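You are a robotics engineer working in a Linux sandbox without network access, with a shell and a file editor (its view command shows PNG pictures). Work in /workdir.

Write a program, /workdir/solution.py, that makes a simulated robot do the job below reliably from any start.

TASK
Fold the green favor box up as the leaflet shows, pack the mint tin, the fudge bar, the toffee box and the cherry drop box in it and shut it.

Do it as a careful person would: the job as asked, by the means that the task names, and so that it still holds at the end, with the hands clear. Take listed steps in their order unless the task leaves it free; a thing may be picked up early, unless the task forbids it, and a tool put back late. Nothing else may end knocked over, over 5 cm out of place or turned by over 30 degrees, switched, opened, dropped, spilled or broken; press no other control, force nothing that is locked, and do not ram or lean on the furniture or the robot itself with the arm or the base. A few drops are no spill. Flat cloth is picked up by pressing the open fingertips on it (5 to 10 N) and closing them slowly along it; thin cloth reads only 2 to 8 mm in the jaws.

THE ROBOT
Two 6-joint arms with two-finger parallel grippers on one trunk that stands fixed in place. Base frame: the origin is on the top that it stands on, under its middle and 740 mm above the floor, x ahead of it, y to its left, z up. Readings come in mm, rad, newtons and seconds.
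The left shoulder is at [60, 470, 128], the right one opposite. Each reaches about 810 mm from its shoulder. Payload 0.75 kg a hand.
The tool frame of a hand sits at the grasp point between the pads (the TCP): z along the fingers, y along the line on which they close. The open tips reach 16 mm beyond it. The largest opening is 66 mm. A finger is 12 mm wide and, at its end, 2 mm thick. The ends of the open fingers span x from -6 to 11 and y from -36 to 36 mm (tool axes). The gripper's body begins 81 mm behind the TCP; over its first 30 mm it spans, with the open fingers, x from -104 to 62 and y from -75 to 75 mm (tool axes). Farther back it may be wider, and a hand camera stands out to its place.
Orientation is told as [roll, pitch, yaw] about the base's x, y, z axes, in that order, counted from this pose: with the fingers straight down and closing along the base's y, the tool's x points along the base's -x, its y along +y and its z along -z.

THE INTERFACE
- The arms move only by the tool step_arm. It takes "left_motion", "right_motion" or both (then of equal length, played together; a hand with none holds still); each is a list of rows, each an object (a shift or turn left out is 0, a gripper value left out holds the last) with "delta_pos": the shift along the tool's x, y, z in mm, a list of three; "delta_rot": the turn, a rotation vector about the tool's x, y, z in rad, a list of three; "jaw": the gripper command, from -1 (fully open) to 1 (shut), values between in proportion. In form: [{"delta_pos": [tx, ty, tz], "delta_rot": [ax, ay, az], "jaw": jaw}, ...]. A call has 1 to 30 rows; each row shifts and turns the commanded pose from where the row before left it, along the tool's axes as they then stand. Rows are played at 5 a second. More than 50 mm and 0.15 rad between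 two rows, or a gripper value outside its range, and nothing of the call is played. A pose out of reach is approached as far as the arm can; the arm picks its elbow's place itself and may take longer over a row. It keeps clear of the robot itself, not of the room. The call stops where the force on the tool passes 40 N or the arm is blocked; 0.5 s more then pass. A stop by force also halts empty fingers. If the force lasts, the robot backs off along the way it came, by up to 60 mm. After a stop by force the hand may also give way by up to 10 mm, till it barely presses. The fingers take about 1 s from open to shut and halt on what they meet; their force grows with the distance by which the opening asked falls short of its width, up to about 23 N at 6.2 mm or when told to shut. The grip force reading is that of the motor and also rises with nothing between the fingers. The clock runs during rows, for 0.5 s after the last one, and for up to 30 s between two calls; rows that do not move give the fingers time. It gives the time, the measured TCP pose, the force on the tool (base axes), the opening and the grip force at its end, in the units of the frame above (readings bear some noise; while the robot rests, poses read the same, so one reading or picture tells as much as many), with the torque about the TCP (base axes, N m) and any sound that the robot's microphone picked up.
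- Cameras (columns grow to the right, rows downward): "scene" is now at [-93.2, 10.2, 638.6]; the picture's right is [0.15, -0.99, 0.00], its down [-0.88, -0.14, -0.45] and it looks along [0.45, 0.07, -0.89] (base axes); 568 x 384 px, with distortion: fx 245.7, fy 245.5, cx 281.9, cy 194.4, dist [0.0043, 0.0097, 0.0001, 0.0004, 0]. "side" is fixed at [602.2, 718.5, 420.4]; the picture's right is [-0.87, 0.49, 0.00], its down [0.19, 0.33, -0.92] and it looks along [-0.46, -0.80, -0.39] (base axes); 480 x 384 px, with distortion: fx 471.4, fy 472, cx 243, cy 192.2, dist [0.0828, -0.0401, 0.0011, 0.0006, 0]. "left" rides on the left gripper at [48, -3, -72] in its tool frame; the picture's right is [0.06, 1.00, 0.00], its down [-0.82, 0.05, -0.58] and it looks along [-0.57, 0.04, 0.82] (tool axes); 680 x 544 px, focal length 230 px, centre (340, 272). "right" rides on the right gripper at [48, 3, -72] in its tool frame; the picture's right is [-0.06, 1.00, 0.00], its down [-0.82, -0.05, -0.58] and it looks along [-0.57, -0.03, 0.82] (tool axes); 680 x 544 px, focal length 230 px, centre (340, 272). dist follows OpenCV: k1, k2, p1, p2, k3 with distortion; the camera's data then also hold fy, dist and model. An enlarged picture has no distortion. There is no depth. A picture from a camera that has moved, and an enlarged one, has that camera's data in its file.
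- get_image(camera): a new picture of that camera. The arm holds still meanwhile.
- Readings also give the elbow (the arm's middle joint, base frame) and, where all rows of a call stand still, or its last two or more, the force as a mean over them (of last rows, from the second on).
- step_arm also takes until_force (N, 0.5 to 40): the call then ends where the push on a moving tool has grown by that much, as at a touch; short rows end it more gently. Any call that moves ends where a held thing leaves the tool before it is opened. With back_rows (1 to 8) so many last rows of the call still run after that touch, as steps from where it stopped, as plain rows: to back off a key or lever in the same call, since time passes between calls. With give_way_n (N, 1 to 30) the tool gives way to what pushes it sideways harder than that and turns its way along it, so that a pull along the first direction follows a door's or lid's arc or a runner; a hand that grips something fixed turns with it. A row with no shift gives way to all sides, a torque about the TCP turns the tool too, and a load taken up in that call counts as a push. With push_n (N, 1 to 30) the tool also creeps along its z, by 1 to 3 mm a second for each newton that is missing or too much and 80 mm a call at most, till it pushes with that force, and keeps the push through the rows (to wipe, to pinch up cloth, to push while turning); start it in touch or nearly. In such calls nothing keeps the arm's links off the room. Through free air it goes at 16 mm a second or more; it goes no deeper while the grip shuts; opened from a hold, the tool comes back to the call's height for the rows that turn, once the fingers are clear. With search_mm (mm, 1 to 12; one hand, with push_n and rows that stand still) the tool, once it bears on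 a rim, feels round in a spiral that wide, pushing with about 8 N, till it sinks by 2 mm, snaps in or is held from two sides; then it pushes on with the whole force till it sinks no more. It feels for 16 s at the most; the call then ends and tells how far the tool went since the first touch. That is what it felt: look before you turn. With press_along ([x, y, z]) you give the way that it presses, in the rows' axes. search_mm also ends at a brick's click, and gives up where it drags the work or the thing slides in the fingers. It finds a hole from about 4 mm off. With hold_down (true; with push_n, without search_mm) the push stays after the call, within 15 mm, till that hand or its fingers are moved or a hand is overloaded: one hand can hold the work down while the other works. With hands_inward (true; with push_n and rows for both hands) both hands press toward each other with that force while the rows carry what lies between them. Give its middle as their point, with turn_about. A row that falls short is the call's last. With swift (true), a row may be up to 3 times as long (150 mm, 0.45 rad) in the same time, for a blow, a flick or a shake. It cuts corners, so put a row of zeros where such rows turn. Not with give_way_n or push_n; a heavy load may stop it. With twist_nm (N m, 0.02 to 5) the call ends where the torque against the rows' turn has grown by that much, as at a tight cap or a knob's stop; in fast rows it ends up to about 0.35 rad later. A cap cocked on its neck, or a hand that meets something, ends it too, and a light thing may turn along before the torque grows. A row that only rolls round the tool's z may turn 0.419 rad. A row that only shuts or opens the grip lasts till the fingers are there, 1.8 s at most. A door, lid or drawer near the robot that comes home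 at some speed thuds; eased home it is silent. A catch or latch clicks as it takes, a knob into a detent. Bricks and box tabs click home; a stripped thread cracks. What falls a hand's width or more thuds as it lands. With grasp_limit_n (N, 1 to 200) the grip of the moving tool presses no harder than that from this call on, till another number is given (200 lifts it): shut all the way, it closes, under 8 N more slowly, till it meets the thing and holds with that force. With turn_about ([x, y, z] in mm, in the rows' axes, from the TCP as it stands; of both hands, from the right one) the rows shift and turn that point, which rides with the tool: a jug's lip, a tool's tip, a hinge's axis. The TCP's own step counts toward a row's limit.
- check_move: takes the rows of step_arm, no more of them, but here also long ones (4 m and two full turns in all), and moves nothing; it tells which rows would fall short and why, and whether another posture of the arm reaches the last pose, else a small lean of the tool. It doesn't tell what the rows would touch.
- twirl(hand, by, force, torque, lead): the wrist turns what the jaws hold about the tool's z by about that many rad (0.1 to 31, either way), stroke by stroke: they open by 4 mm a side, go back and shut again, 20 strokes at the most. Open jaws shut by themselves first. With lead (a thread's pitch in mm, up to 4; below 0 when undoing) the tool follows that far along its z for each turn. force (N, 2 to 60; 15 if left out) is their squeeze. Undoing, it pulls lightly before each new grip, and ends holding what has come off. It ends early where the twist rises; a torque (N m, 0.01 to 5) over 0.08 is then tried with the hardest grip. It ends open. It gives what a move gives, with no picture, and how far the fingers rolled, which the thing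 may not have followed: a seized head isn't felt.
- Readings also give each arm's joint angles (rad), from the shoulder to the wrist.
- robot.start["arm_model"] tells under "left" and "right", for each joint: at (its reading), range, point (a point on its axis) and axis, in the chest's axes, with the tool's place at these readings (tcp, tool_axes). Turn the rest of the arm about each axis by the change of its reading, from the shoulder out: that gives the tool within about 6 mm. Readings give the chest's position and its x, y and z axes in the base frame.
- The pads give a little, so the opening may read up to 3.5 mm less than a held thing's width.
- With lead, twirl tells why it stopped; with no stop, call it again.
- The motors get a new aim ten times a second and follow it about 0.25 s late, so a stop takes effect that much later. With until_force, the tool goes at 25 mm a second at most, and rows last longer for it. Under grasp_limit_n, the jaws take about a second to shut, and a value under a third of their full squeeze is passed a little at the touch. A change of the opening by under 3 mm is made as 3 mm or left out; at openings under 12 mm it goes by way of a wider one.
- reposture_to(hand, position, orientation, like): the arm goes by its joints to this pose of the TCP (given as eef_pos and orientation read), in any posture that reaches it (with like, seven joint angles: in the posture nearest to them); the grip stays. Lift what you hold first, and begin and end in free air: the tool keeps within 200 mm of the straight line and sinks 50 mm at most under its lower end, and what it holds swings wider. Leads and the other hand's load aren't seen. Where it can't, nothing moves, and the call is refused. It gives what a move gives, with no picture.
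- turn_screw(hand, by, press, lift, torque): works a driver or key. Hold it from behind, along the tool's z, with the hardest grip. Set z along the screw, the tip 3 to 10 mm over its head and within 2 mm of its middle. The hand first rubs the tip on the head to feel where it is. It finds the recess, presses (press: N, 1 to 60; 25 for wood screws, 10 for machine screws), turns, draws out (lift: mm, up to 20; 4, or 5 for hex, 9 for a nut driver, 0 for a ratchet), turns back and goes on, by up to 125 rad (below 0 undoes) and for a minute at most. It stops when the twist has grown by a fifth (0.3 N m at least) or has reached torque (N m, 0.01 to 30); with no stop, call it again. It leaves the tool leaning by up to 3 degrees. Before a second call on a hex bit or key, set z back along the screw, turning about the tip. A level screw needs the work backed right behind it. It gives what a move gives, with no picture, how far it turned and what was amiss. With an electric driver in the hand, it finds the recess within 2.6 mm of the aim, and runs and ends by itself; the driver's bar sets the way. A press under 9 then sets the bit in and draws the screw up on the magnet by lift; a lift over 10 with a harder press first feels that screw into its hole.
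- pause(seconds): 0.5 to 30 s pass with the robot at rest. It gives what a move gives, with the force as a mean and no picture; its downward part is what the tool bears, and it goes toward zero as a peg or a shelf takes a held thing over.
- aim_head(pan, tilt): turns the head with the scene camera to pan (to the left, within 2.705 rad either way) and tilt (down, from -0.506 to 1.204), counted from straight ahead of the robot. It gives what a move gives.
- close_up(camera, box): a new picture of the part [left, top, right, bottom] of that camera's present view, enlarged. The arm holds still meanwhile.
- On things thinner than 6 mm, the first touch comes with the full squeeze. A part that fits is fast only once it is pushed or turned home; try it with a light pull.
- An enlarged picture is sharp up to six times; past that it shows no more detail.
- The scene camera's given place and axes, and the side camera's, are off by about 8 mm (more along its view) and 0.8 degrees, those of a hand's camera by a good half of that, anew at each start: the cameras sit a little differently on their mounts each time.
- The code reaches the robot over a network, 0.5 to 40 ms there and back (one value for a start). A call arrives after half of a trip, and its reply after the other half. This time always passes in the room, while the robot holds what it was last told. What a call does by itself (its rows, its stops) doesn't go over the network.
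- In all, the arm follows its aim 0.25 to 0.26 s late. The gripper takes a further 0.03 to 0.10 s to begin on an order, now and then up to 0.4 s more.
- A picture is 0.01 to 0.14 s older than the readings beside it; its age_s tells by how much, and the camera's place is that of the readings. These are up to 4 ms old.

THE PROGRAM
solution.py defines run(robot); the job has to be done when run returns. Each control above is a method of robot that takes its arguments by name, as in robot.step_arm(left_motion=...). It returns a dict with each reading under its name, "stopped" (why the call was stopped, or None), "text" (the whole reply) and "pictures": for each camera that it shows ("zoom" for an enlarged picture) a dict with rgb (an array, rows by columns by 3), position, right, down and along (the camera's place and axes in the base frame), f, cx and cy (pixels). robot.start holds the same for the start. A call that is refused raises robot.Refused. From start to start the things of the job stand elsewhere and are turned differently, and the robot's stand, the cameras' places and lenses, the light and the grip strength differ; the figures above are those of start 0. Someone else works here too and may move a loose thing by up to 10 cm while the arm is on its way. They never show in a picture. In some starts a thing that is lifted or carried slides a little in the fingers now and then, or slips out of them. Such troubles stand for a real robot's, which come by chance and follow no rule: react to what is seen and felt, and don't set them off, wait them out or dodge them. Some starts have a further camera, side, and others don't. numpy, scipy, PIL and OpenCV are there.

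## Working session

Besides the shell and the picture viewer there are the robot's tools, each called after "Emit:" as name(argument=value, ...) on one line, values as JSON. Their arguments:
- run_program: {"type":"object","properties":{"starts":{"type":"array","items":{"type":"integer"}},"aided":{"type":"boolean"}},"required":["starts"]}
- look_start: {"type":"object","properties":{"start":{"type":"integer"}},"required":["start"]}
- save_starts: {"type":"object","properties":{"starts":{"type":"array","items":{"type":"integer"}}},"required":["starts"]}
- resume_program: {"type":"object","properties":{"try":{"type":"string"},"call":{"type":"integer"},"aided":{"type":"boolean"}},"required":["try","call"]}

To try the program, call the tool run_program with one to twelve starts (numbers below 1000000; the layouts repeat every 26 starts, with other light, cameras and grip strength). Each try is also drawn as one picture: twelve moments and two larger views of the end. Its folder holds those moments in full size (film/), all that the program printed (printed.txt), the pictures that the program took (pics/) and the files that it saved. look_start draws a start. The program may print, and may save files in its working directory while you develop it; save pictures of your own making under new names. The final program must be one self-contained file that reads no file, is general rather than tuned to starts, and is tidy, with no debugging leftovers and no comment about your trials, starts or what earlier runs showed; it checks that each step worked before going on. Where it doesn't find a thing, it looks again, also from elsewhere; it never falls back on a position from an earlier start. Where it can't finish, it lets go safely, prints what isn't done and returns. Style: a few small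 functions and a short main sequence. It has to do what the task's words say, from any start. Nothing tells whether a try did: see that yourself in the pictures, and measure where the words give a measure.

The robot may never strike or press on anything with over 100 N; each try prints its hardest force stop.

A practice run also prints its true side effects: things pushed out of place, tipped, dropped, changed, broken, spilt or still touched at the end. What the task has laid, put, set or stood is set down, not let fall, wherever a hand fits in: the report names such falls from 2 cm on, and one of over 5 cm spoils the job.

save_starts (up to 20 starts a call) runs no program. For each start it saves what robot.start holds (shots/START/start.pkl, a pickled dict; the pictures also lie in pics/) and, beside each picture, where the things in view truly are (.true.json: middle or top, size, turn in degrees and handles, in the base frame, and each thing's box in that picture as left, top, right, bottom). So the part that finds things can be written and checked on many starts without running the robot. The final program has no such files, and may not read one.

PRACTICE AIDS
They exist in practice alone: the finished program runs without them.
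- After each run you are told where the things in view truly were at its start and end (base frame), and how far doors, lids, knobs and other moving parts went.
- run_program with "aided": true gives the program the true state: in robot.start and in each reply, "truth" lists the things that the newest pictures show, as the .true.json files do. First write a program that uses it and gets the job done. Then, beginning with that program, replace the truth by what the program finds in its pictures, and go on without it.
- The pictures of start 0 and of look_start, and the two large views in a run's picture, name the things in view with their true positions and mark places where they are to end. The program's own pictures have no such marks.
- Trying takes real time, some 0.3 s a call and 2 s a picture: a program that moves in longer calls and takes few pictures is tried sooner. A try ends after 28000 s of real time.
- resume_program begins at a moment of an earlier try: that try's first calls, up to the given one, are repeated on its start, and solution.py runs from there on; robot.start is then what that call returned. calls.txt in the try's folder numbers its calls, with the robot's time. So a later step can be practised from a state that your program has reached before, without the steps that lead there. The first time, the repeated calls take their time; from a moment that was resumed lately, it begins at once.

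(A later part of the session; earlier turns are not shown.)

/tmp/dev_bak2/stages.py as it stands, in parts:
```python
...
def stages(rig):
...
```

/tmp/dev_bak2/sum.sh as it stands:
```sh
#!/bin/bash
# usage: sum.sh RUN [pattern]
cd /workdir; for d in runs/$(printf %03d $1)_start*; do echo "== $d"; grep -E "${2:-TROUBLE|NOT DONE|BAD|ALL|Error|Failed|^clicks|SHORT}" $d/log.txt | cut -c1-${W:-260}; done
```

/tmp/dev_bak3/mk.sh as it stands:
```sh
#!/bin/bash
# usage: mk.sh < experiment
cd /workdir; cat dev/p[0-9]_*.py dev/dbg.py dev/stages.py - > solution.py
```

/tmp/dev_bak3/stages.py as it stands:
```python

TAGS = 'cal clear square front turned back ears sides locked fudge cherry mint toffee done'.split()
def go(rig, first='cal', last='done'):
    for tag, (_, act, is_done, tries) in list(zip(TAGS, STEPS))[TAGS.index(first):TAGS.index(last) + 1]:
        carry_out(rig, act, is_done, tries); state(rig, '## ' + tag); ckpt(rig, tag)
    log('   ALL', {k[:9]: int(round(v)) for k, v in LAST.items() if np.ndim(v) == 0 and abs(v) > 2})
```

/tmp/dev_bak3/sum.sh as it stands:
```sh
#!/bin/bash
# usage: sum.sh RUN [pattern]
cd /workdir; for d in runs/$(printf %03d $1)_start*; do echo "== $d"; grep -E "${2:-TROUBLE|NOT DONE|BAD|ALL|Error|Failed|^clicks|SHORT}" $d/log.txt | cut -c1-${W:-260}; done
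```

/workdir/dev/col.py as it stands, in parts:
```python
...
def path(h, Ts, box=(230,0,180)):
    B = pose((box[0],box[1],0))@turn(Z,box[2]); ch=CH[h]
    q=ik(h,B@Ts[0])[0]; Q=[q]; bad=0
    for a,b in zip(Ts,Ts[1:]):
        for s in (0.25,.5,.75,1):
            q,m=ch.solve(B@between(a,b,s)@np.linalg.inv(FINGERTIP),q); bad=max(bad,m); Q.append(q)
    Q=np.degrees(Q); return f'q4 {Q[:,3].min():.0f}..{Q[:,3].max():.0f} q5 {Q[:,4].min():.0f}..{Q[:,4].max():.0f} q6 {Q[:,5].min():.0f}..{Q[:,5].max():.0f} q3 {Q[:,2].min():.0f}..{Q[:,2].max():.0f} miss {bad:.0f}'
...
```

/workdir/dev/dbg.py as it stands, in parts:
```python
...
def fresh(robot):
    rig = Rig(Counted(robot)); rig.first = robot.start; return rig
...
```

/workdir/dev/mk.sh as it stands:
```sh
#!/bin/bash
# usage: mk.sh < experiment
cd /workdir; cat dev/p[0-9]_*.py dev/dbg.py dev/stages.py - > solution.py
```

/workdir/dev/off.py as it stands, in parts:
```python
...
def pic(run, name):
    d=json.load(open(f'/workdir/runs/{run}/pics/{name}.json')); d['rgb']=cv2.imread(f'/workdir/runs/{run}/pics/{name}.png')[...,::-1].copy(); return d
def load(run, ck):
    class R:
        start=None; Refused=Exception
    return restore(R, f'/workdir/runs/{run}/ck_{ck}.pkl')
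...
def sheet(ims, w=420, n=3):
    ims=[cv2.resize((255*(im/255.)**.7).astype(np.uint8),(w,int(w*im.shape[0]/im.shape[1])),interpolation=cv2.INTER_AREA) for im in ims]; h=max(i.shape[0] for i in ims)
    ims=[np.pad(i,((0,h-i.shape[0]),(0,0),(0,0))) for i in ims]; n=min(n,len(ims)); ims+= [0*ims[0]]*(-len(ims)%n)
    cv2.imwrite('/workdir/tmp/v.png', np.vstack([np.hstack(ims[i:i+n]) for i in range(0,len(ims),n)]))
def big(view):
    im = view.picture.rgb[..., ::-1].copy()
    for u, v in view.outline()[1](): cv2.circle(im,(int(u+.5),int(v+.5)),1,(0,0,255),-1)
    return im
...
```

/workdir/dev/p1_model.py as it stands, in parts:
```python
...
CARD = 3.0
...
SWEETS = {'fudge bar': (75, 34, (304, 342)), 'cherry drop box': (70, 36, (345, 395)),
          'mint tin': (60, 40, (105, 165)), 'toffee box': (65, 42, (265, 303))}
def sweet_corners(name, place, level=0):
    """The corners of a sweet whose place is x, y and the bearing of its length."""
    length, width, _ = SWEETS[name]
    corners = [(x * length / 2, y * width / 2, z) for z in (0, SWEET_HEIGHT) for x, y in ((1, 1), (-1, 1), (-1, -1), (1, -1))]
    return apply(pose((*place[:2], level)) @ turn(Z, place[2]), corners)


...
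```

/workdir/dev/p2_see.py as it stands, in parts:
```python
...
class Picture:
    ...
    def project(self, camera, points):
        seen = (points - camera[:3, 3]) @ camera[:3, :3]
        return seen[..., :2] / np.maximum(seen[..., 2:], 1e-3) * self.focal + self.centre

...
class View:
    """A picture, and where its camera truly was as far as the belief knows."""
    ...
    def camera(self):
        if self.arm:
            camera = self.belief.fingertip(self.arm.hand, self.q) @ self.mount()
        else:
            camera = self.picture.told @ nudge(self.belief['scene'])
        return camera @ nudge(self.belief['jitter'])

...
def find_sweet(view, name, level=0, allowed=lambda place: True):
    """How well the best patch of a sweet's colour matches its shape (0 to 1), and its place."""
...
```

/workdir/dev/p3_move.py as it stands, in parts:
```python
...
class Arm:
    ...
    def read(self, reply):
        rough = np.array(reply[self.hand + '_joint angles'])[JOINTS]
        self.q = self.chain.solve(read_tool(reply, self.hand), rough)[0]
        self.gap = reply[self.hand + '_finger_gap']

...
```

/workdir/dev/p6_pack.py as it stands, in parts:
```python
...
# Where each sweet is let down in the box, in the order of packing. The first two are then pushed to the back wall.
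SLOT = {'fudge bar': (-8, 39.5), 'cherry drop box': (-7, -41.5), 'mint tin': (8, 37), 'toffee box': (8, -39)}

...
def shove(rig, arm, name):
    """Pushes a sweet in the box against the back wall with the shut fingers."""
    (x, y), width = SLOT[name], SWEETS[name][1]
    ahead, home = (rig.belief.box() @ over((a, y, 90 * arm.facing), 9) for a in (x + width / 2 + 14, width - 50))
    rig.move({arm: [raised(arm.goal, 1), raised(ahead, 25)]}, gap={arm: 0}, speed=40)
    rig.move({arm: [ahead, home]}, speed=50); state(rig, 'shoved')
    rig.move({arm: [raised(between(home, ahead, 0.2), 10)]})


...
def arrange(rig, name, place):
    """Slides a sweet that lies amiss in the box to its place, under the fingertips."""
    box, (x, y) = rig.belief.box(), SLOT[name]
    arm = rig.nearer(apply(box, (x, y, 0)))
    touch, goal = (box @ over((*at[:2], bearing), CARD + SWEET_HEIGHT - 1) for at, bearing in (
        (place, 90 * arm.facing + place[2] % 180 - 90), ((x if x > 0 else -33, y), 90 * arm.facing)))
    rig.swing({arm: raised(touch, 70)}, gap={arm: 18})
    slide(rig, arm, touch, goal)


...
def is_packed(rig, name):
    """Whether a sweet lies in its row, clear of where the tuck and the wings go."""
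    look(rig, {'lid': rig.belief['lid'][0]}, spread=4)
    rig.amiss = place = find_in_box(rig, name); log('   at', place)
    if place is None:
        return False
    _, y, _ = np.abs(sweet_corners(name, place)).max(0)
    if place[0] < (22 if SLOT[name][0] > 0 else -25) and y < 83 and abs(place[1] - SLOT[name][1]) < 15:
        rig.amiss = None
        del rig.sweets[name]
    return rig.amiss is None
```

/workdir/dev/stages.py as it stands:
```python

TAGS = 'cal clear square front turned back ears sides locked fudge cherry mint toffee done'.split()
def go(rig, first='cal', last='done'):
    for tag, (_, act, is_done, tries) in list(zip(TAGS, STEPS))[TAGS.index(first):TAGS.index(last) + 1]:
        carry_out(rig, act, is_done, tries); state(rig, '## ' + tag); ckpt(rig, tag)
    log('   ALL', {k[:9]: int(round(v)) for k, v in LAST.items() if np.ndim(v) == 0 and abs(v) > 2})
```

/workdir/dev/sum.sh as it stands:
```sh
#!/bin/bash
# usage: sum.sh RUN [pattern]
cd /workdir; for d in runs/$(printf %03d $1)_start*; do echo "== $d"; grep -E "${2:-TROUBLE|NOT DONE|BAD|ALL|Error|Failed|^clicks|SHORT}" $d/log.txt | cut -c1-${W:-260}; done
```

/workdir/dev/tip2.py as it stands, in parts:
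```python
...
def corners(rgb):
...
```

Emit:
run_program(starts=[11,12,15,17,18,19], aided=true)

```text
start 11: the program ran to its end; ended at 767 s after 501 calls; force stops 0; side effects: none; picture: runs/061_start11/film.png
truly, at the start (base frame, mm): green favor box middle [264.0, -20.0, 2.0], turned 66.0 degrees; mint tin middle [285.0, -310.0, 9.0], turned -92.0 degrees; green favor box inside top [260.0, -18.0, 3.0], turned 66.0 degrees; fudge bar middle [313.0, -438.0, 9.0], turned -135.0 degrees; toffee box middle [54.0, 249.0, 9.0], turned -58.0 degrees; cherry drop box middle [202.0, 362.0, 9.0], turned -98.0 degrees; green favor box right wall top middle [325.0, 117.0, 2.0], turned to 0.0 degrees (shut 90.0, open 0.0); green favor box right outer wall middle [312.0, 90.0, 2.0], turned to -0.0 degrees (shut 90.0, open 0.0); green favor box right inner wall middle [336.0, 144.0, 2.0], turned to 0.0 degrees (shut 90.0, open 0.0); green favor box right front ear middle [382.0, 52.0, 2.0], turned to -0.0 degrees (shut 90.0, open 0.0); green favor box left front ear middle [290.0, -156.0, 2.0], turned to -0.0 degrees (shut 90.0, open 0.0); green favor box right back ear middle [237.0, 116.0, 2.0], turned to 0.0 degrees (shut 90.0, open 0.0); green favor box front wall middle [337.0, -53.0, 2.0], turned to 0.0 degrees (shut 90.0, open 0.0); green favor box left outer wall middle [215.0, -130.0, 2.0], turned to -0.0 degrees (shut 90.0, open 0.0); green favor box back wall middle [190.0, 13.0, 2.0], turned to -0.0 degrees (shut 90.0, open 0.0); green favor box left wall top middle [203.0, -157.0, 2.0], turned to 0.0 degrees (shut 90.0, open 0.0)
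truly, at the end (base frame, mm): green favor box middle [241.0, -3.0, 2.0], turned -93.0 degrees; mint tin middle [229.0, -42.0, 12.0], turned -93.0 degrees; green favor box inside top [245.0, -3.0, 3.0], turned -93.0 degrees; fudge bar middle [274.0, -46.0, 12.0], turned -93.0 degrees; toffee box middle [233.0, 37.0, 12.0], turned -93.0 degrees; cherry drop box middle [277.0, 37.0, 12.0], turned -93.0 degrees; green favor box left wall top middle [246.0, 87.0, 55.0], turned to 89.1 degrees (shut 90.0, open 0.0); green favor box right wall top middle [236.0, -93.0, 55.0], turned to 89.0 degrees (shut 90.0, open 0.0); green favor box right back ear middle [266.0, -95.0, 26.0], turned to 89.5 degrees (shut 90.0, open 0.0); green favor box left outer wall middle [246.0, 90.0, 28.0], turned to 89.5 degrees (shut 90.0, open 0.0); green favor box right outer wall middle [236.0, -97.0, 28.0], turned to 89.5 degrees (shut 90.0, open 0.0); green favor box left back ear middle [276.0, 85.0, 26.0], turned to 89.5 degrees (shut 90.0, open 0.0); green favor box left inner wall middle [246.0, 83.0, 29.0], turned to 90.2 degrees (shut 90.0, open 0.0); green favor box left lid wing middle [246.0, 79.0, 34.0], turned to 88.8 degrees (shut 90.0, open 0.0); green favor box right inner wall middle [236.0, -89.0, 29.0], turned to 90.2 degrees (shut 90.0, open 0.0); green favor box right lid wing middle [236.0, -85.0, 34.0], turned to 88.8 degrees (shut 90.0, open 0.0)
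truly, parts that move: green favor box right wall top turns from 90 (shut) to 0 (open) degrees: 0 at the start, 0 to 98.1 on the way, 89 at the end; green favor box right outer wall turns from 90 (shut) to 0 (open) degrees: -0 at the start, -0 to 90.5 on the way, 89.5 at the end; green favor box right inner wall turns from 90 (shut) to 0 (open) degrees: 0 at the start, 0 to 110 on the way, 90.2 at the end; green favor box right front ear turns from 90 (shut) to 0 (open) degrees: -0 at the start, -24.8 to 153.8 on the way, 89.5 at the end; green favor box left front ear turns from 90 (shut) to 0 (open) degrees: -0 at the start, -24.8 to 157.1 on the way, 89.5 at the end; green favor box right back ear turns from 90 (shut) to 0 (open) degrees: 0 at the start, -69.9 to 152 on the way, 89.5 at the end; green favor box front wall turns from 90 (shut) to 0 (open) degrees: 0 at the start, 0 to 145.2 on the way, 89.1 at the end; green favor box left outer wall turns from 90 (shut) to 0 (open) degrees: -0 at the start, -0 to 90.5 on the way, 89.5 at the end
Trouble: the cherry drop box lay too near the arm

start 12: the program ran to its end; ended at 779 s after 517 calls; force stops 0; side effects: none; picture: runs/061_start12/film.png
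truly, at the start (base frame, mm): green favor box middle [173.0, -8.0, 2.0], turned 87.0 degrees; mint tin middle [201.0, -425.0, 9.0], turned 142.0 degrees; green favor box inside top [169.0, -8.0, 3.0], turned 87.0 degrees; fudge bar middle [297.0, -240.0, 9.0], turned 105.0 degrees; toffee box middle [62.0, 280.0, 9.0], turned 73.0 degrees; cherry drop box middle [237.0, 323.0, 9.0], turned -154.0 degrees; green favor box right front ear middle [258.0, 101.0, 2.0], turned to -0.0 degrees (shut 90.0, open 0.0); green favor box front wall middle [253.0, -12.0, 2.0], turned to 0.0 degrees (shut 90.0, open 0.0); green favor box right outer wall middle [179.0, 112.0, 2.0], turned to -0.0 degrees (shut 90.0, open 0.0); green favor box right wall top middle [180.0, 141.0, 2.0], turned to 0.0 degrees (shut 90.0, open 0.0); green favor box right inner wall middle [182.0, 171.0, 2.0], turned to 0.0 degrees (shut 90.0, open 0.0); green favor box left front ear middle [247.0, -125.0, 2.0], turned to -0.0 degrees (shut 90.0, open 0.0); green favor box right back ear middle [100.0, 109.0, 2.0], turned to 0.0 degrees (shut 90.0, open 0.0); green favor box left inner wall middle [165.0, -187.0, 2.0], turned to 0.0 degrees (shut 90.0, open 0.0); green favor box left wall top middle [166.0, -158.0, 2.0], turned to 0.0 degrees (shut 90.0, open 0.0); green favor box left outer wall middle [167.0, -128.0, 2.0], turned to -0.0 degrees (shut 90.0, open 0.0)
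truly, at the end (base frame, mm): green favor box middle [237.0, -2.0, 2.0], turned -93.0 degrees; mint tin middle [227.0, -41.0, 12.0], turned -93.0 degrees; green favor box inside top [241.0, -3.0, 3.0], turned -93.0 degrees; fudge bar middle [270.0, -46.0, 12.0], turned 87.0 degrees; toffee box middle [230.0, 39.0, 12.0], turned 87.0 degrees; cherry drop box middle [274.0, 36.0, 12.0], turned 86.0 degrees; green favor box left wall top middle [243.0, 88.0, 55.0], turned to 90.7 degrees (shut 90.0, open 0.0); green favor box right wall top middle [232.0, -92.0, 55.0], turned to 90.4 degrees (shut 90.0, open 0.0); green favor box left outer wall middle [243.0, 91.0, 28.0], turned to 89.5 degrees (shut 90.0, open 0.0); green favor box right back ear middle [262.0, -94.0, 26.0], turned to 89.5 degrees (shut 90.0, open 0.0); green favor box left back ear middle [273.0, 86.0, 26.0], turned to 89.5 degrees (shut 90.0, open 0.0); green favor box right outer wall middle [232.0, -96.0, 28.0], turned to 89.5 degrees (shut 90.0, open 0.0); green favor box left inner wall middle [243.0, 84.0, 28.0], turned to 88.6 degrees (shut 90.0, open 0.0); green favor box left lid wing middle [243.0, 80.0, 33.0], turned to 88.8 degrees (shut 90.0, open 0.0); green favor box right inner wall middle [232.0, -89.0, 28.0], turned to 88.8 degrees (shut 90.0, open 0.0); green favor box right lid wing middle [233.0, -85.0, 33.0], turned to 88.8 degrees (shut 90.0, open 0.0)
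truly, parts that move: green favor box right front ear turns from 90 (shut) to 0 (open) degrees: -0 at the start, -38.2 to 152.2 on the way, 89.5 at the end; green favor box front wall turns from 90 (shut) to 0 (open) degrees: 0 at the start, 0 to 149.2 on the way, 89.2 at the end; green favor box right outer wall turns from 90 (shut) to 0 (open) degrees: -0 at the start, -0 to 90.5 on the way, 89.5 at the end; green favor box right wall top turns from 90 (shut) to 0 (open) degrees: 0 at the start, 0 to 99 on the way, 90.4 at the end; green favor box right inner wall turns from 90 (shut) to 0 (open) degrees: 0 at the start, 0 to 100.2 on the way, 88.8 at the end; green favor box left front ear turns from 90 (shut) to 0 (open) degrees: -0 at the start, -38.2 to 151.9 on the way, 89.5 at the end; green favor box right back ear turns from 90 (shut) to 0 (open) degrees: 0 at the start, -70.3 to 153.7 on the way, 89.5 at the end; green favor box left inner wall turns from 90 (shut) to 0 (open) degrees: 0 at the start, 0 to 108.9 on the way, 88.6 at the end
Trouble: the cherry drop box is not where it was
Trouble: the mint tin lay too near the arm

start 15: the program ran to its end; ended at 806 s after 548 calls; force stops 0; side effects: none; picture: runs/061_start15/film.png
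truly, at the start (base frame, mm): green favor box middle [195.0, -5.0, 2.0], turned 81.0 degrees; mint tin middle [272.0, -214.0, 9.0], turned 153.0 degrees; green favor box inside top [192.0, -4.0, 3.0], turned 81.0 degrees; fudge bar middle [155.0, -314.0, 9.0], turned 8.0 degrees; toffee box middle [312.0, 154.0, 9.0], turned 130.0 degrees; cherry drop box middle [274.0, 250.0, 9.0], turned 166.0 degrees; green favor box right front ear middle [292.0, 94.0, 2.0], turned to -0.0 degrees (shut 90.0, open 0.0); green favor box right wall top middle [220.0, 143.0, 2.0], turned to 0.0 degrees (shut 90.0, open 0.0); green favor box right inner wall middle [225.0, 172.0, 2.0], turned to 0.0 degrees (shut 90.0, open 0.0); green favor box right outer wall middle [215.0, 114.0, 2.0], turned to -0.0 degrees (shut 90.0, open 0.0); green favor box front wall middle [275.0, -18.0, 2.0], turned to 0.0 degrees (shut 90.0, open 0.0); green favor box left front ear middle [255.0, -130.0, 2.0], turned to -0.0 degrees (shut 90.0, open 0.0); green favor box right back ear middle [136.0, 120.0, 2.0], turned to 0.0 degrees (shut 90.0, open 0.0); green favor box left wall top middle [171.0, -152.0, 2.0], turned to -0.0 degrees (shut 90.0, open 0.0); green favor box left outer wall middle [176.0, -123.0, 2.0], turned to -0.0 degrees (shut 90.0, open 0.0); green favor box left inner wall middle [166.0, -181.0, 2.0], turned to -0.0 degrees (shut 90.0, open 0.0)
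truly, at the end (base frame, mm): green favor box middle [236.0, 6.0, 2.0], turned -94.0 degrees; mint tin middle [224.0, -32.0, 12.0], turned 87.0 degrees; green favor box inside top [240.0, 6.0, 3.0], turned -94.0 degrees; fudge bar middle [268.0, -39.0, 12.0], turned 86.0 degrees; toffee box middle [229.0, 50.0, 12.0], turned 87.0 degrees; cherry drop box middle [273.0, 47.0, 12.0], turned -94.0 degrees; green favor box left wall top middle [242.0, 97.0, 55.0], turned to 88.7 degrees (shut 90.0, open 0.0); green favor box right wall top middle [230.0, -84.0, 55.0], turned to 89.5 degrees (shut 90.0, open 0.0); green favor box left outer wall middle [242.0, 100.0, 28.0], turned to 89.5 degrees (shut 90.0, open 0.0); green favor box left back ear middle [271.0, 95.0, 26.0], turned to 89.5 degrees (shut 90.0, open 0.0); green favor box left inner wall middle [241.0, 93.0, 29.0], turned to 90.6 degrees (shut 90.0, open 0.0); green favor box left lid wing middle [241.0, 89.0, 33.0], turned to 88.8 degrees (shut 90.0, open 0.0); green favor box right back ear middle [260.0, -85.0, 26.0], turned to 89.5 degrees (shut 90.0, open 0.0); green favor box left front ear middle [211.0, 98.0, 27.0], turned to 89.5 degrees (shut 90.0, open 0.0); green favor box right outer wall middle [230.0, -87.0, 28.0], turned to 89.5 degrees (shut 90.0, open 0.0); green favor box right inner wall middle [231.0, -80.0, 29.0], turned to 89.8 degrees (shut 90.0, open 0.0)
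truly, parts that move: green favor box right front ear turns from 90 (shut) to 0 (open) degrees: -0 at the start, -35 to 154.4 on the way, 89.5 at the end; green favor box right wall top turns from 90 (shut) to 0 (open) degrees: 0 at the start, 0 to 99 on the way, 89.5 at the end; green favor box right inner wall turns from 90 (shut) to 0 (open) degrees: 0 at the start, 0 to 109.6 on the way, 89.8 at the end; green favor box right outer wall turns from 90 (shut) to 0 (open) degrees: -0 at the start, -0 to 90.5 on the way, 89.5 at the end; green favor box front wall turns from 90 (shut) to 0 (open) degrees: 0 at the start, 0 to 148.4 on the way, 89 at the end; green favor box left front ear turns from 90 (shut) to 0 (open) degrees: -0 at the start, -35 to 152.2 on the way, 89.5 at the end; green favor box right back ear turns from 90 (shut) to 0 (open) degrees: 0 at the start, -69.2 to 152.3 on the way, 89.5 at the end; green favor box left wall top turns from 90 (shut) to 0 (open) degrees: -0 at the start, -0 to 98.4 on the way, 88.7 at the end
Trouble: the fudge bar lay too near the arm

start 17: the program ran to its end; ended at 779 s after 493 calls; force stops 0; side effects: none; picture: runs/061_start17/film.png
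truly, at the start (base frame, mm): green favor box middle [273.0, -3.0, 2.0], turned 61.0 degrees; mint tin middle [213.0, -304.0, 9.0], turned -89.0 degrees; green favor box inside top [270.0, -1.0, 3.0], turned 61.0 degrees; fudge bar middle [79.0, -283.0, 9.0], turned -53.0 degrees; toffee box middle [243.0, 235.0, 9.0], turned -169.0 degrees; cherry drop box middle [35.0, 307.0, 9.0], turned -125.0 degrees; green favor box left front ear middle [286.0, -141.0, 2.0], turned to -0.0 degrees (shut 90.0, open 0.0); green favor box front wall middle [343.0, -43.0, 2.0], turned to 0.0 degrees (shut 90.0, open 0.0); green favor box left outer wall middle [214.0, -108.0, 2.0], turned to -0.0 degrees (shut 90.0, open 0.0); green favor box left wall top middle [200.0, -134.0, 2.0], turned to 0.0 degrees (shut 90.0, open 0.0); green favor box left inner wall middle [185.0, -159.0, 2.0], turned to 0.0 degrees (shut 90.0, open 0.0); green favor box right wall top middle [346.0, 127.0, 2.0], turned to 0.0 degrees (shut 90.0, open 0.0); green favor box right outer wall middle [332.0, 101.0, 2.0], turned to -0.0 degrees (shut 90.0, open 0.0); green favor box right inner wall middle [361.0, 153.0, 2.0], turned to 0.0 degrees (shut 90.0, open 0.0); green favor box right back ear middle [260.0, 134.0, 2.0], turned to 0.0 degrees (shut 90.0, open 0.0); green favor box right front ear middle [398.0, 57.0, 2.0], turned to -0.0 degrees (shut 90.0, open 0.0)
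truly, at the end (base frame, mm): green favor box middle [241.0, -2.0, 2.0], turned -93.0 degrees; mint tin middle [231.0, -40.0, 12.0], turned -93.0 degrees; green favor box inside top [245.0, -2.0, 3.0], turned -93.0 degrees; fudge bar middle [274.0, -44.0, 12.0], turned -93.0 degrees; toffee box middle [234.0, 39.0, 12.0], turned -92.0 degrees; cherry drop box middle [277.0, 41.0, 12.0], turned -93.0 degrees; green favor box left wall top middle [245.0, 88.0, 55.0], turned to 90.5 degrees (shut 90.0, open 0.0); green favor box right wall top middle [237.0, -92.0, 55.0], turned to 89.3 degrees (shut 90.0, open 0.0); green favor box right back ear middle [267.0, -93.0, 26.0], turned to 89.5 degrees (shut 90.0, open 0.0); green favor box left outer wall middle [245.0, 92.0, 28.0], turned to 89.5 degrees (shut 90.0, open 0.0); green favor box right outer wall middle [237.0, -95.0, 28.0], turned to 89.5 degrees (shut 90.0, open 0.0); green favor box left back ear middle [275.0, 87.0, 26.0], turned to 89.5 degrees (shut 90.0, open 0.0); green favor box right inner wall middle [237.0, -88.0, 29.0], turned to 89.9 degrees (shut 90.0, open 0.0); green favor box left inner wall middle [245.0, 84.0, 28.0], turned to 88.8 degrees (shut 90.0, open 0.0); green favor box right lid wing middle [237.0, -84.0, 33.0], turned to 88.8 degrees (shut 90.0, open 0.0); green favor box left lid wing middle [245.0, 81.0, 33.0], turned to 88.8 degrees (shut 90.0, open 0.0)
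truly, parts that move: green favor box left front ear turns from 90 (shut) to 0 (open) degrees: -0 at the start, -36.1 to 153 on the way, 89.5 at the end; green favor box front wall turns from 90 (shut) to 0 (open) degrees: 0 at the start, 0 to 148.7 on the way, 89.1 at the end; green favor box left outer wall turns from 90 (shut) to 0 (open) degrees: -0 at the start, -0 to 90.5 on the way, 89.5 at the end; green favor box left wall top turns from 90 (shut) to 0 (open) degrees: 0 at the start, 0 to 99.2 on the way, 90.5 at the end; green favor box left inner wall turns from 90 (shut) to 0 (open) degrees: 0 at the start, 0 to 100.5 on the way, 88.8 at the end; green favor box right wall top turns from 90 (shut) to 0 (open) degrees: 0 at the start, 0 to 98.8 on the way, 89.3 at the end; green favor box right outer wall turns from 90 (shut) to 0 (open) degrees: -0 at the start, -0 to 90.5 on the way, 89.5 at the end; green favor box right inner wall turns from 90 (shut) to 0 (open) degrees: 0 at the start, 0 to 110.1 on the way, 89.9 at the end
Trouble: the cherry drop box lay too near the arm

start 18: the program ran to its end; ended at 759 s after 481 calls; force stops 0; side effects: none; picture: runs/061_start18/film.png
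truly, at the start (base frame, mm): green favor box middle [190.0, 52.0, 2.0], turned 119.0 degrees; mint tin middle [116.0, -332.0, 9.0], turned -158.0 degrees; green favor box inside top [186.0, 50.0, 3.0], turned 119.0 degrees; fudge bar middle [81.0, -240.0, 9.0], turned 50.0 degrees; toffee box middle [259.0, 279.0, 9.0], turned 176.0 degrees; cherry drop box middle [133.0, 328.0, 9.0], turned 146.0 degrees; green favor box left front ear middle [314.0, -8.0, 2.0], turned to -0.0 degrees (shut 90.0, open 0.0); green favor box left inner wall middle [277.0, -104.0, 2.0], turned to 0.0 degrees (shut 90.0, open 0.0); green favor box left wall top middle [263.0, -79.0, 2.0], turned to 0.0 degrees (shut 90.0, open 0.0); green favor box left outer wall middle [248.0, -53.0, 2.0], turned to -0.0 degrees (shut 90.0, open 0.0); green favor box front wall middle [260.0, 91.0, 2.0], turned to 0.0 degrees (shut 90.0, open 0.0); green favor box left back ear middle [176.0, -86.0, 2.0], turned to 0.0 degrees (shut 90.0, open 0.0); green favor box right front ear middle [204.0, 190.0, 2.0], turned to -0.0 degrees (shut 90.0, open 0.0); green favor box back wall middle [119.0, 13.0, 2.0], turned to -0.0 degrees (shut 90.0, open 0.0); green favor box left lid wing middle [99.0, -115.0, 2.0], turned to 0.0 degrees (shut 90.0, open 0.0); green favor box right outer wall middle [131.0, 157.0, 2.0], turned to -0.0 degrees (shut 90.0, open 0.0)
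truly, at the end (base frame, mm): green favor box middle [239.0, -5.0, 2.0], turned -96.0 degrees; mint tin middle [227.0, -44.0, 12.0], turned -95.0 degrees; green favor box inside top [243.0, -5.0, 3.0], turned -96.0 degrees; fudge bar middle [269.0, -48.0, 12.0], turned 84.0 degrees; toffee box middle [231.0, 34.0, 12.0], turned -94.0 degrees; cherry drop box middle [277.0, 34.0, 12.0], turned 84.0 degrees; green favor box right wall top middle [229.0, -94.0, 55.0], turned to 90.3 degrees (shut 90.0, open 0.0); green favor box left wall top middle [248.0, 85.0, 55.0], turned to 89.8 degrees (shut 90.0, open 0.0); green favor box right back ear middle [259.0, -97.0, 26.0], turned to 89.5 degrees (shut 90.0, open 0.0); green favor box right outer wall middle [229.0, -98.0, 28.0], turned to 89.5 degrees (shut 90.0, open 0.0); green favor box left outer wall middle [248.0, 88.0, 28.0], turned to 89.5 degrees (shut 90.0, open 0.0); green favor box left back ear middle [277.0, 82.0, 26.0], turned to 89.5 degrees (shut 90.0, open 0.0); green favor box right inner wall middle [230.0, -91.0, 29.0], turned to 89.0 degrees (shut 90.0, open 0.0); green favor box right lid wing middle [230.0, -87.0, 33.0], turned to 88.8 degrees (shut 90.0, open 0.0); green favor box left inner wall middle [247.0, 81.0, 29.0], turned to 89.5 degrees (shut 90.0, open 0.0); green favor box left lid wing middle [247.0, 77.0, 33.0], turned to 88.8 degrees (shut 90.0, open 0.0)
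truly, parts that move: green favor box left front ear turns from 90 (shut) to 0 (open) degrees: -0 at the start, -49.2 to 151.7 on the way, 89.5 at the end; green favor box left inner wall turns from 90 (shut) to 0 (open) degrees: 0 at the start, 0 to 109 on the way, 89.5 at the end; green favor box left wall top turns from 90 (shut) to 0 (open) degrees: 0 at the start, 0 to 99.2 on the way, 89.8 at the end; green favor box left outer wall turns from 90 (shut) to 0 (open) degrees: -0 at the start, -0 to 90.5 on the way, 89.5 at the end; green favor box front wall turns from 90 (shut) to 0 (open) degrees: 0 at the start, 0 to 152.1 on the way, 89.1 at the end; green favor box left back ear turns from 90 (shut) to 0 (open) degrees: 0 at the start, -41 to 151 on the way, 89.5 at the end; green favor box right front ear turns from 90 (shut) to 0 (open) degrees: -0 at the start, -49.2 to 154 on the way, 89.5 at the end; green favor box back wall turns from 90 (shut) to 0 (open) degrees: -0 at the start, -0.4 to 159.4 on the way, 91.3 at the end
Trouble: the cherry drop box lay too near the arm
Trouble: the mint tin lay too near the arm

start 19: the program ran to its end; ended at 765 s after 496 calls; force stops 0; side effects: none; picture: runs/061_start19/film.png
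truly, at the start (base frame, mm): green favor box middle [246.0, 55.0, 2.0], turned 97.0 degrees; mint tin middle [312.0, -305.0, 9.0], turned 10.0 degrees; green favor box inside top [242.0, 54.0, 3.0], turned 97.0 degrees; fudge bar middle [221.0, -240.0, 9.0], turned -165.0 degrees; toffee box middle [316.0, 339.0, 9.0], turned 43.0 degrees; cherry drop box middle [86.0, 256.0, 9.0], turned -15.0 degrees; green favor box right front ear middle [311.0, 177.0, 2.0], turned to -0.0 degrees (shut 90.0, open 0.0); green favor box left front ear middle [339.0, -48.0, 2.0], turned to -0.0 degrees (shut 90.0, open 0.0); green favor box left wall top middle [265.0, -94.0, 2.0], turned to 0.0 degrees (shut 90.0, open 0.0); green favor box left inner wall middle [268.0, -123.0, 2.0], turned to 0.0 degrees (shut 90.0, open 0.0); green favor box left outer wall middle [261.0, -64.0, 2.0], turned to -0.0 degrees (shut 90.0, open 0.0); green favor box right wall top middle [227.0, 203.0, 2.0], turned to 0.0 degrees (shut 90.0, open 0.0); green favor box right outer wall middle [231.0, 174.0, 2.0], turned to -0.0 degrees (shut 90.0, open 0.0); green favor box right inner wall middle [224.0, 232.0, 2.0], turned to 0.0 degrees (shut 90.0, open 0.0); green favor box front wall middle [326.0, 65.0, 2.0], turned to 0.0 degrees (shut 90.0, open 0.0); green favor box left back ear middle [182.0, -68.0, 2.0], turned to 0.0 degrees (shut 90.0, open 0.0)
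truly, at the end (base frame, mm): green favor box middle [238.0, -4.0, 2.0], turned -94.0 degrees; mint tin middle [225.0, -43.0, 12.0], turned 86.0 degrees; green favor box inside top [242.0, -4.0, 3.0], turned -94.0 degrees; fudge bar middle [270.0, -47.0, 12.0], turned -94.0 degrees; toffee box middle [230.0, 34.0, 12.0], turned 87.0 degrees; cherry drop box middle [274.0, 35.0, 12.0], turned -94.0 degrees; green favor box right wall top middle [232.0, -94.0, 55.0], turned to 86.7 degrees (shut 90.0, open 0.0); green favor box left wall top middle [244.0, 86.0, 55.0], turned to 90.1 degrees (shut 90.0, open 0.0); green favor box right back ear middle [262.0, -96.0, 26.0], turned to 89.5 degrees (shut 90.0, open 0.0); green favor box right outer wall middle [232.0, -97.0, 28.0], turned to 89.5 degrees (shut 90.0, open 0.0); green favor box left outer wall middle [244.0, 89.0, 28.0], turned to 89.5 degrees (shut 90.0, open 0.0); green favor box left back ear middle [273.0, 84.0, 26.0], turned to 89.5 degrees (shut 90.0, open 0.0); green favor box right inner wall middle [232.0, -90.0, 29.0], turned to 92.5 degrees (shut 90.0, open 0.0); green favor box right lid wing middle [232.0, -86.0, 34.0], turned to 88.7 degrees (shut 90.0, open 0.0); green favor box left inner wall middle [243.0, 82.0, 29.0], turned to 89.1 degrees (shut 90.0, open 0.0); green favor box left lid wing middle [243.0, 78.0, 34.0], turned to 88.7 degrees (shut 90.0, open 0.0)
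truly, parts that move: green favor box right front ear turns from 90 (shut) to 0 (open) degrees: -0 at the start, -11.6 to 153.3 on the way, 89.5 at the end; green favor box left front ear turns from 90 (shut) to 0 (open) degrees: -0 at the start, -11.6 to 154.7 on the way, 89.5 at the end; green favor box left wall top turns from 90 (shut) to 0 (open) degrees: 0 at the start, 0 to 99.2 on the way, 90.1 at the end; green favor box left inner wall turns from 90 (shut) to 0 (open) degrees: 0 at the start, 0 to 101.1 on the way, 89.1 at the end; green favor box left outer wall turns from 90 (shut) to 0 (open) degrees: -0 at the start, -0 to 90.5 on the way, 89.5 at the end; green favor box right wall top turns from 90 (shut) to 0 (open) degrees: 0 at the start, 0 to 99.3 on the way, 86.7 at the end; green favor box right outer wall turns from 90 (shut) to 0 (open) degrees: -0 at the start, -0 to 90.5 on the way, 89.5 at the end; green favor box right inner wall turns from 90 (shut) to 0 (open) degrees: 0 at the start, 0 to 109.8 on the way, 92.5 at the end
Trouble: the fudge bar is not where it was
```

```bash
cd /workdir; W=170 dev/sum.sh 61 'TROUBLE|BAD|^lower|SHORT|Error|^pressed  |^scene'; grep -h ALL runs/061_start1[18]/log.txt | cut -c1-330;  for s in 11 12 15 17 18 19; do grep -h -o 'lid=[0-9]*' runs/061_start$s/log.txt | tail -1; done | tr '\n' ' '
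```

```text
== runs/061_start11
scene [262.2 -19.8  -0.    0.    0.  -24. ] edge 398.0 [-700.  594.]
pressed  L -209,323,18 e0,0,0 F-1,0,15 g18 |
TROUBLE the cherry drop box lay too near the arm
pressed  L 5,-90,56 e-1,-1,0 F1,-2,21 g44 R 5,90,55 e-1,1,-1 F0,0,19 g44 | top+=90 top-=90 inner+=90 inner-=90
== runs/061_start12
scene [174.9  -7.5   0.   -0.    0.   -2.9] edge 352.0 [-648.  648.]
TROUBLE the cherry drop box is not where it was
pressed  L 6,-88,56 e0,1,0 F4,-6,21 g45 R 4,90,55 e-2,1,-1 F3,4,15 g45 | top+=90 top-=91 inner+=89 inner-=88
pressed  R 29,419,18 e2,-1,1 F0,-3,23 g18 |
TROUBLE the mint tin lay too near the arm
== runs/061_start15
scene [189.3  -5.5  -0.    0.    0.   -9.3] edge 344.0 [-700.  596.]
pressed  R 12,-308,18 e0,-1,1 F-4,-5,22 g18 |
TROUBLE the fudge bar lay too near the arm
pressed  L 5,-90,55 e-1,-1,-1 F2,-4,15 g44 R 5,89,56 e-1,0,0 F2,7,20 g44 | box=231,4,2,-180,0 top-=89 top+=90 inner-=90 inner+=90
== runs/061_start17
scene [269.3  -3.5   0.    0.    0.  -29.7] edge 396.0 [-700.  594.]
pressed  L 6,-90,56 e0,-1,0 F1,0,20 g44 R 5,90,55 e-1,1,-1 F2,4,20 g44 | top-=90 top+=90 inner+=90 inner-=90
pressed  L 199,-306,16 e-1,-1,-1 F-1,-1,12 g18 |
lower    L 199,-306,16 e-1,-1,0 F1,1,20 g18 |
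TROUBLE the cherry drop box lay too near the arm
== runs/061_start18
scene [195.9  52.6  -0.   -0.    0.   28.8] edge 356.0 [-640.  652.]
pressed  L 4,-90,55 e-2,-1,-1 F2,-4,22 g44 R 5,89,55 e-1,0,-1 F0,0,19 g44 | top+=91 top-=90 inner+=89 inner-=90
pressed  L 105,-326,18 e-2,0,0 F0,0,18 g18 |
TROUBLE the cherry drop box lay too near the arm
pressed  R 95,328,17 e-2,-2,-1 F-3,-4,12 g18 |
lower    R 95,328,16 e-2,-2,0 F-2,-4,22 g18 |
TROUBLE the mint tin lay too near the arm
== runs/061_start19
scene [252.2  56.5   0.   -0.    0.    6.8] edge 404.0 [-594.  698.]
TROUBLE the fudge bar is not where it was
pressed  L 7,-90,56 e1,-1,0 F2,-4,21 g44 R 4,90,56 e-2,1,0 F-1,-2,18 g44 | top+=88 top-=90 outer+=90 inner+=93 inner-=90
   ALL {'front': 90, 'front ear': 90, 'back': 91, 'lid': 91, 'wing+': 88, 'back ear+': 90, 'back ear-': 90, 'outer+': 90, 'inner-': 90, 'top-': 90, 'outer-': 89, 'inner+': 90, 'top+': 89, 'tuck flap': 89, 'wing-': 88}
   ALL {'front': 89, 'front ear': 90, 'wing+': 88, 'back': 91, 'lid': 91, 'back ear+': 89, 'back ear-': 90, 'outer+': 89, 'inner-': 90, 'top-': 90, 'outer-': 90, 'inner+': 89, 'top+': 91, 'tuck flap': 88, 'wing-': 88}
lid=91 lid=91 lid=91 lid=90 lid=91 lid=90 
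```

View /workdir/runs/061_start18/film.png

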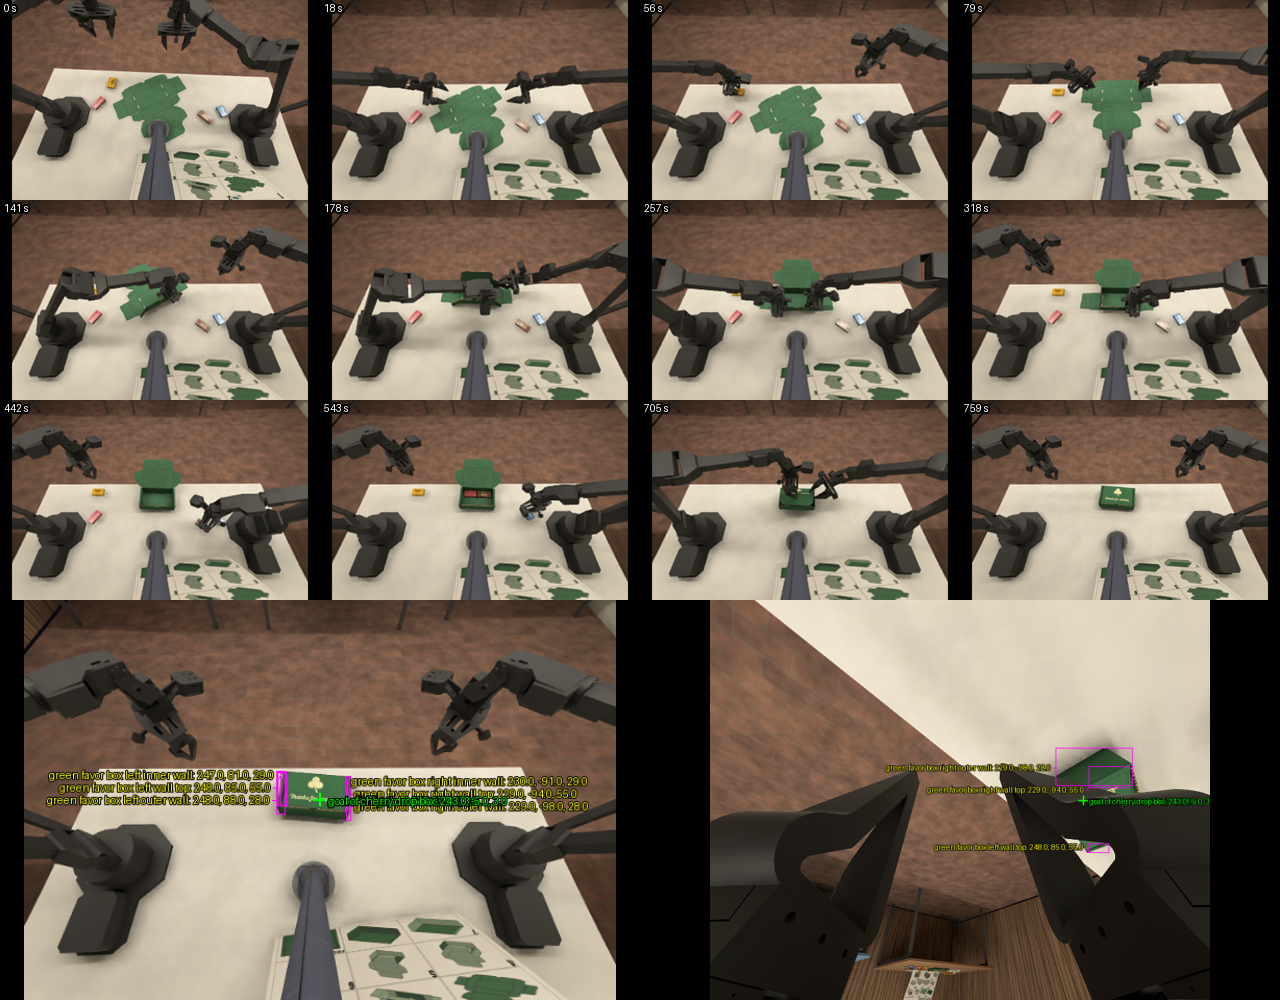

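```bash
cd /workdir; python3 - <<'E'
def sub(f, *pairs):
    s=open(f).read()
    for a,b in pairs:
        assert s.count(a)==1,(f,a,s.count(a)); s=s.replace(a,b)
    open(f,'w').write(s)
sub('dev/p6_pack.py',
("SLOT = {'fudge bar': (-8, 39.5), 'cherry drop box': (-7, -41.5), 'mint tin': (8, 37), 'toffee box': (8, -39)}",
 "SLOT = {'mint tin': (-5, 40), 'fudge bar': (-8, -37), 'toffee box': (8, -38.5), 'cherry drop box': (11, 37.5)}"),
("(x + width / 2 + 14, width - 50)","(x + width / 2 + 12, width - 50)"),
("    if place[0] < (22 if SLOT[name][0] > 0 else -25) and y < 83 and abs(place[1] - SLOT[name][1]) < 15:",
 "    if x < (45 if SLOT[name][0] > 0 else SWEETS[name][1] - 43) and y < 83 and abs(place[1] - SLOT[name][1]) < 15:"),
("    _, y, _ = np.abs(sweet_corners(name, place)).max(0)\n",
 "    corners = sweet_corners(name, place)\n    x, y = corners[:, 0].max(), np.abs(corners[:, 1]).max()\n"),
("((x if x > 0 else -33, y), 90 * arm.facing)","((x if x > 0 else SWEETS[name][1] / 2 - 51, y), 90 * arm.facing)"))
sub('dev/stages.py',("fudge cherry mint toffee","mint fudge toffee cherry"))
E
grep -h '   at ' runs/061_start1[1258]/log.txt | grep -v None | tr '\n' ' '
dev/mk.sh <<E
def experiment(robot): go(fresh(robot))
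E
```

```text
   at [-46.2  40.2 269. ]    at [-43.9 -40.8 269.6]    at [  1.1  38.4 268. ]    at [  2.3 -39.  269. ]    at [-45.   40.1 269.1]    at [-42.6 -39.6 269.4]    at [  1.3  38.5 268.5]    at [  2.4 -39.9 269.6]    at [-45.9  43.9 269.3]    at [-44.2 -41.9 270.2]    at [  1.7  38.7 268.4]    at [  2.3 -41.5 269.4]    at [-43.5  38.4 271.8]    at [-41.4 -41.8 271. ]    at [  0.7  38.5 271. ]    at [  3.  -38.1 271.8] 
```

```bash
cd /workdir; grep -E '^shoved|^## (fudge|cherry|mint|toffee|locked)|   at |^down  .*g(3|4)[0-9] \||^look' runs/061_start11/log.txt | tail -22 | cut -c1-150; grep -o 'box=[-0-9,]*' runs/061_start11/log.txt | tail -9 | tr '\n' ' '
```

```text
look [98.1 90.4 81.5 90.3 82.6 73.7 81.5 73.7 64.8] 0.7 [ 234.    -2.4 -180.7] {'outer+': 90, 'top+': 88, 'inner+': 92, 'outer-': 90, 'top-': 88, 'inn
## locked |
down     R -7,39,10 e1,1,1 F0,-1,1 g33 | fudge=242,-43,12,-91 front=90
shoved   R -17,39,11 e-1,-1,2 F-3,-7,0 g0 | box=237,-4,1,-180,0 fudge=273,-44,11,-90
look [95.5] 0.54 [ 233.9   -3.3 -180.2] {'lid': -38}
   at [-46.2  40.2 269. ]
## fudge |
down     L -8,-40,11 e-1,0,2 F0,-1,3 g35 | cherr=244,38,15,-89
shoved   L -13,-40,11 e1,1,2 F-4,8,0 g0 | cherr=272,37,11,-92
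look [91.8] 0.59 [ 234.2   -3.3 -180.3] {'lid': -39}
   at [-43.9 -40.8 269.6]
## cherry |
down     R 8,37,15 e0,0,2 F0,1,2 g39 | mint =228,-42,19,-90
look [90.5] 0.55 [ 234.4   -3.2 -180.3] {'lid': -39}
   at [  1.1  38.4 268. ]
## mint  | mint =228,-42,12,-91
down     L 9,-38,15 e1,-1,2 F0,-2,3 g41 | toffe=228,35,17,-90
look [84.8] 0.56 [ 234.3   -2.9 -180.3] {'lid': -39}
   at [  2.3 -39.  269. ]
## toffee | toffe=228,36,12,-90 cherr=272,38,12,-90
look [85.  85.  84.7 80.5 72.5 40.8] 0.53 [ 241.3   -3.  -183.3] {'lid': 91, 'tuck': 88, 'wing+': 88, 'wing-': 88}
look [93.5 93.7 90.6] 0.54 [ 235.2   -5.  -185.9] {'lid': 96, 'tuck': 64, 'wing+': 88, 'wing-': 88}
box=239,-4,2,-180,0 box=238,-1,4,-182,1 box=237,-2,2,-182,0 box=234,-1,2,-181,0 box=232,-2,2,-182,0 box=236,-2,2,-182,0 box=238,-2,2,-182,0 box=240,-4,2,-183,0 box=242,-4,2,-183,0 
```

```bash
cd /workdir; python3 dev/off.py <<'E'
ims=[]
for run in ('061_start11','061_start15','061_start18'):
    rig=load(run,'toffee'); n=pickle.load(open(f'/workdir/runs/{run}/ck_toffee.pkl','rb'))['n']
    fs=sorted(glob.glob(f'/workdir/runs/{run}/pics/*_zoom.json')); fs=[f for f in fs if abs(int(os.path.basename(f)[:3])-n)<70]
    best=None
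    for f in fs:
        v=View(rig.belief,pic(run,os.path.basename(f)[:-5])); s=find_sweet(v,'toffee box',CARD,partial(in_box,rig))[0]
        if s>.6: best=v
    v=best; im=big(v)
    for name in SWEETS:
        s,p=find_sweet(v,name,CARD,partial(in_box,rig)); c=v.picture.project(v.camera(),sweet_corners(name,p,CARD)); cv2.polylines(im,[np.int32(cv2.convexHull(np.float32(c))*16)],True,(255,255,255),1,shift=4)
    ims.append(im)
sheet(ims,w=520,n=3)
E
```

```text
(no output)
```

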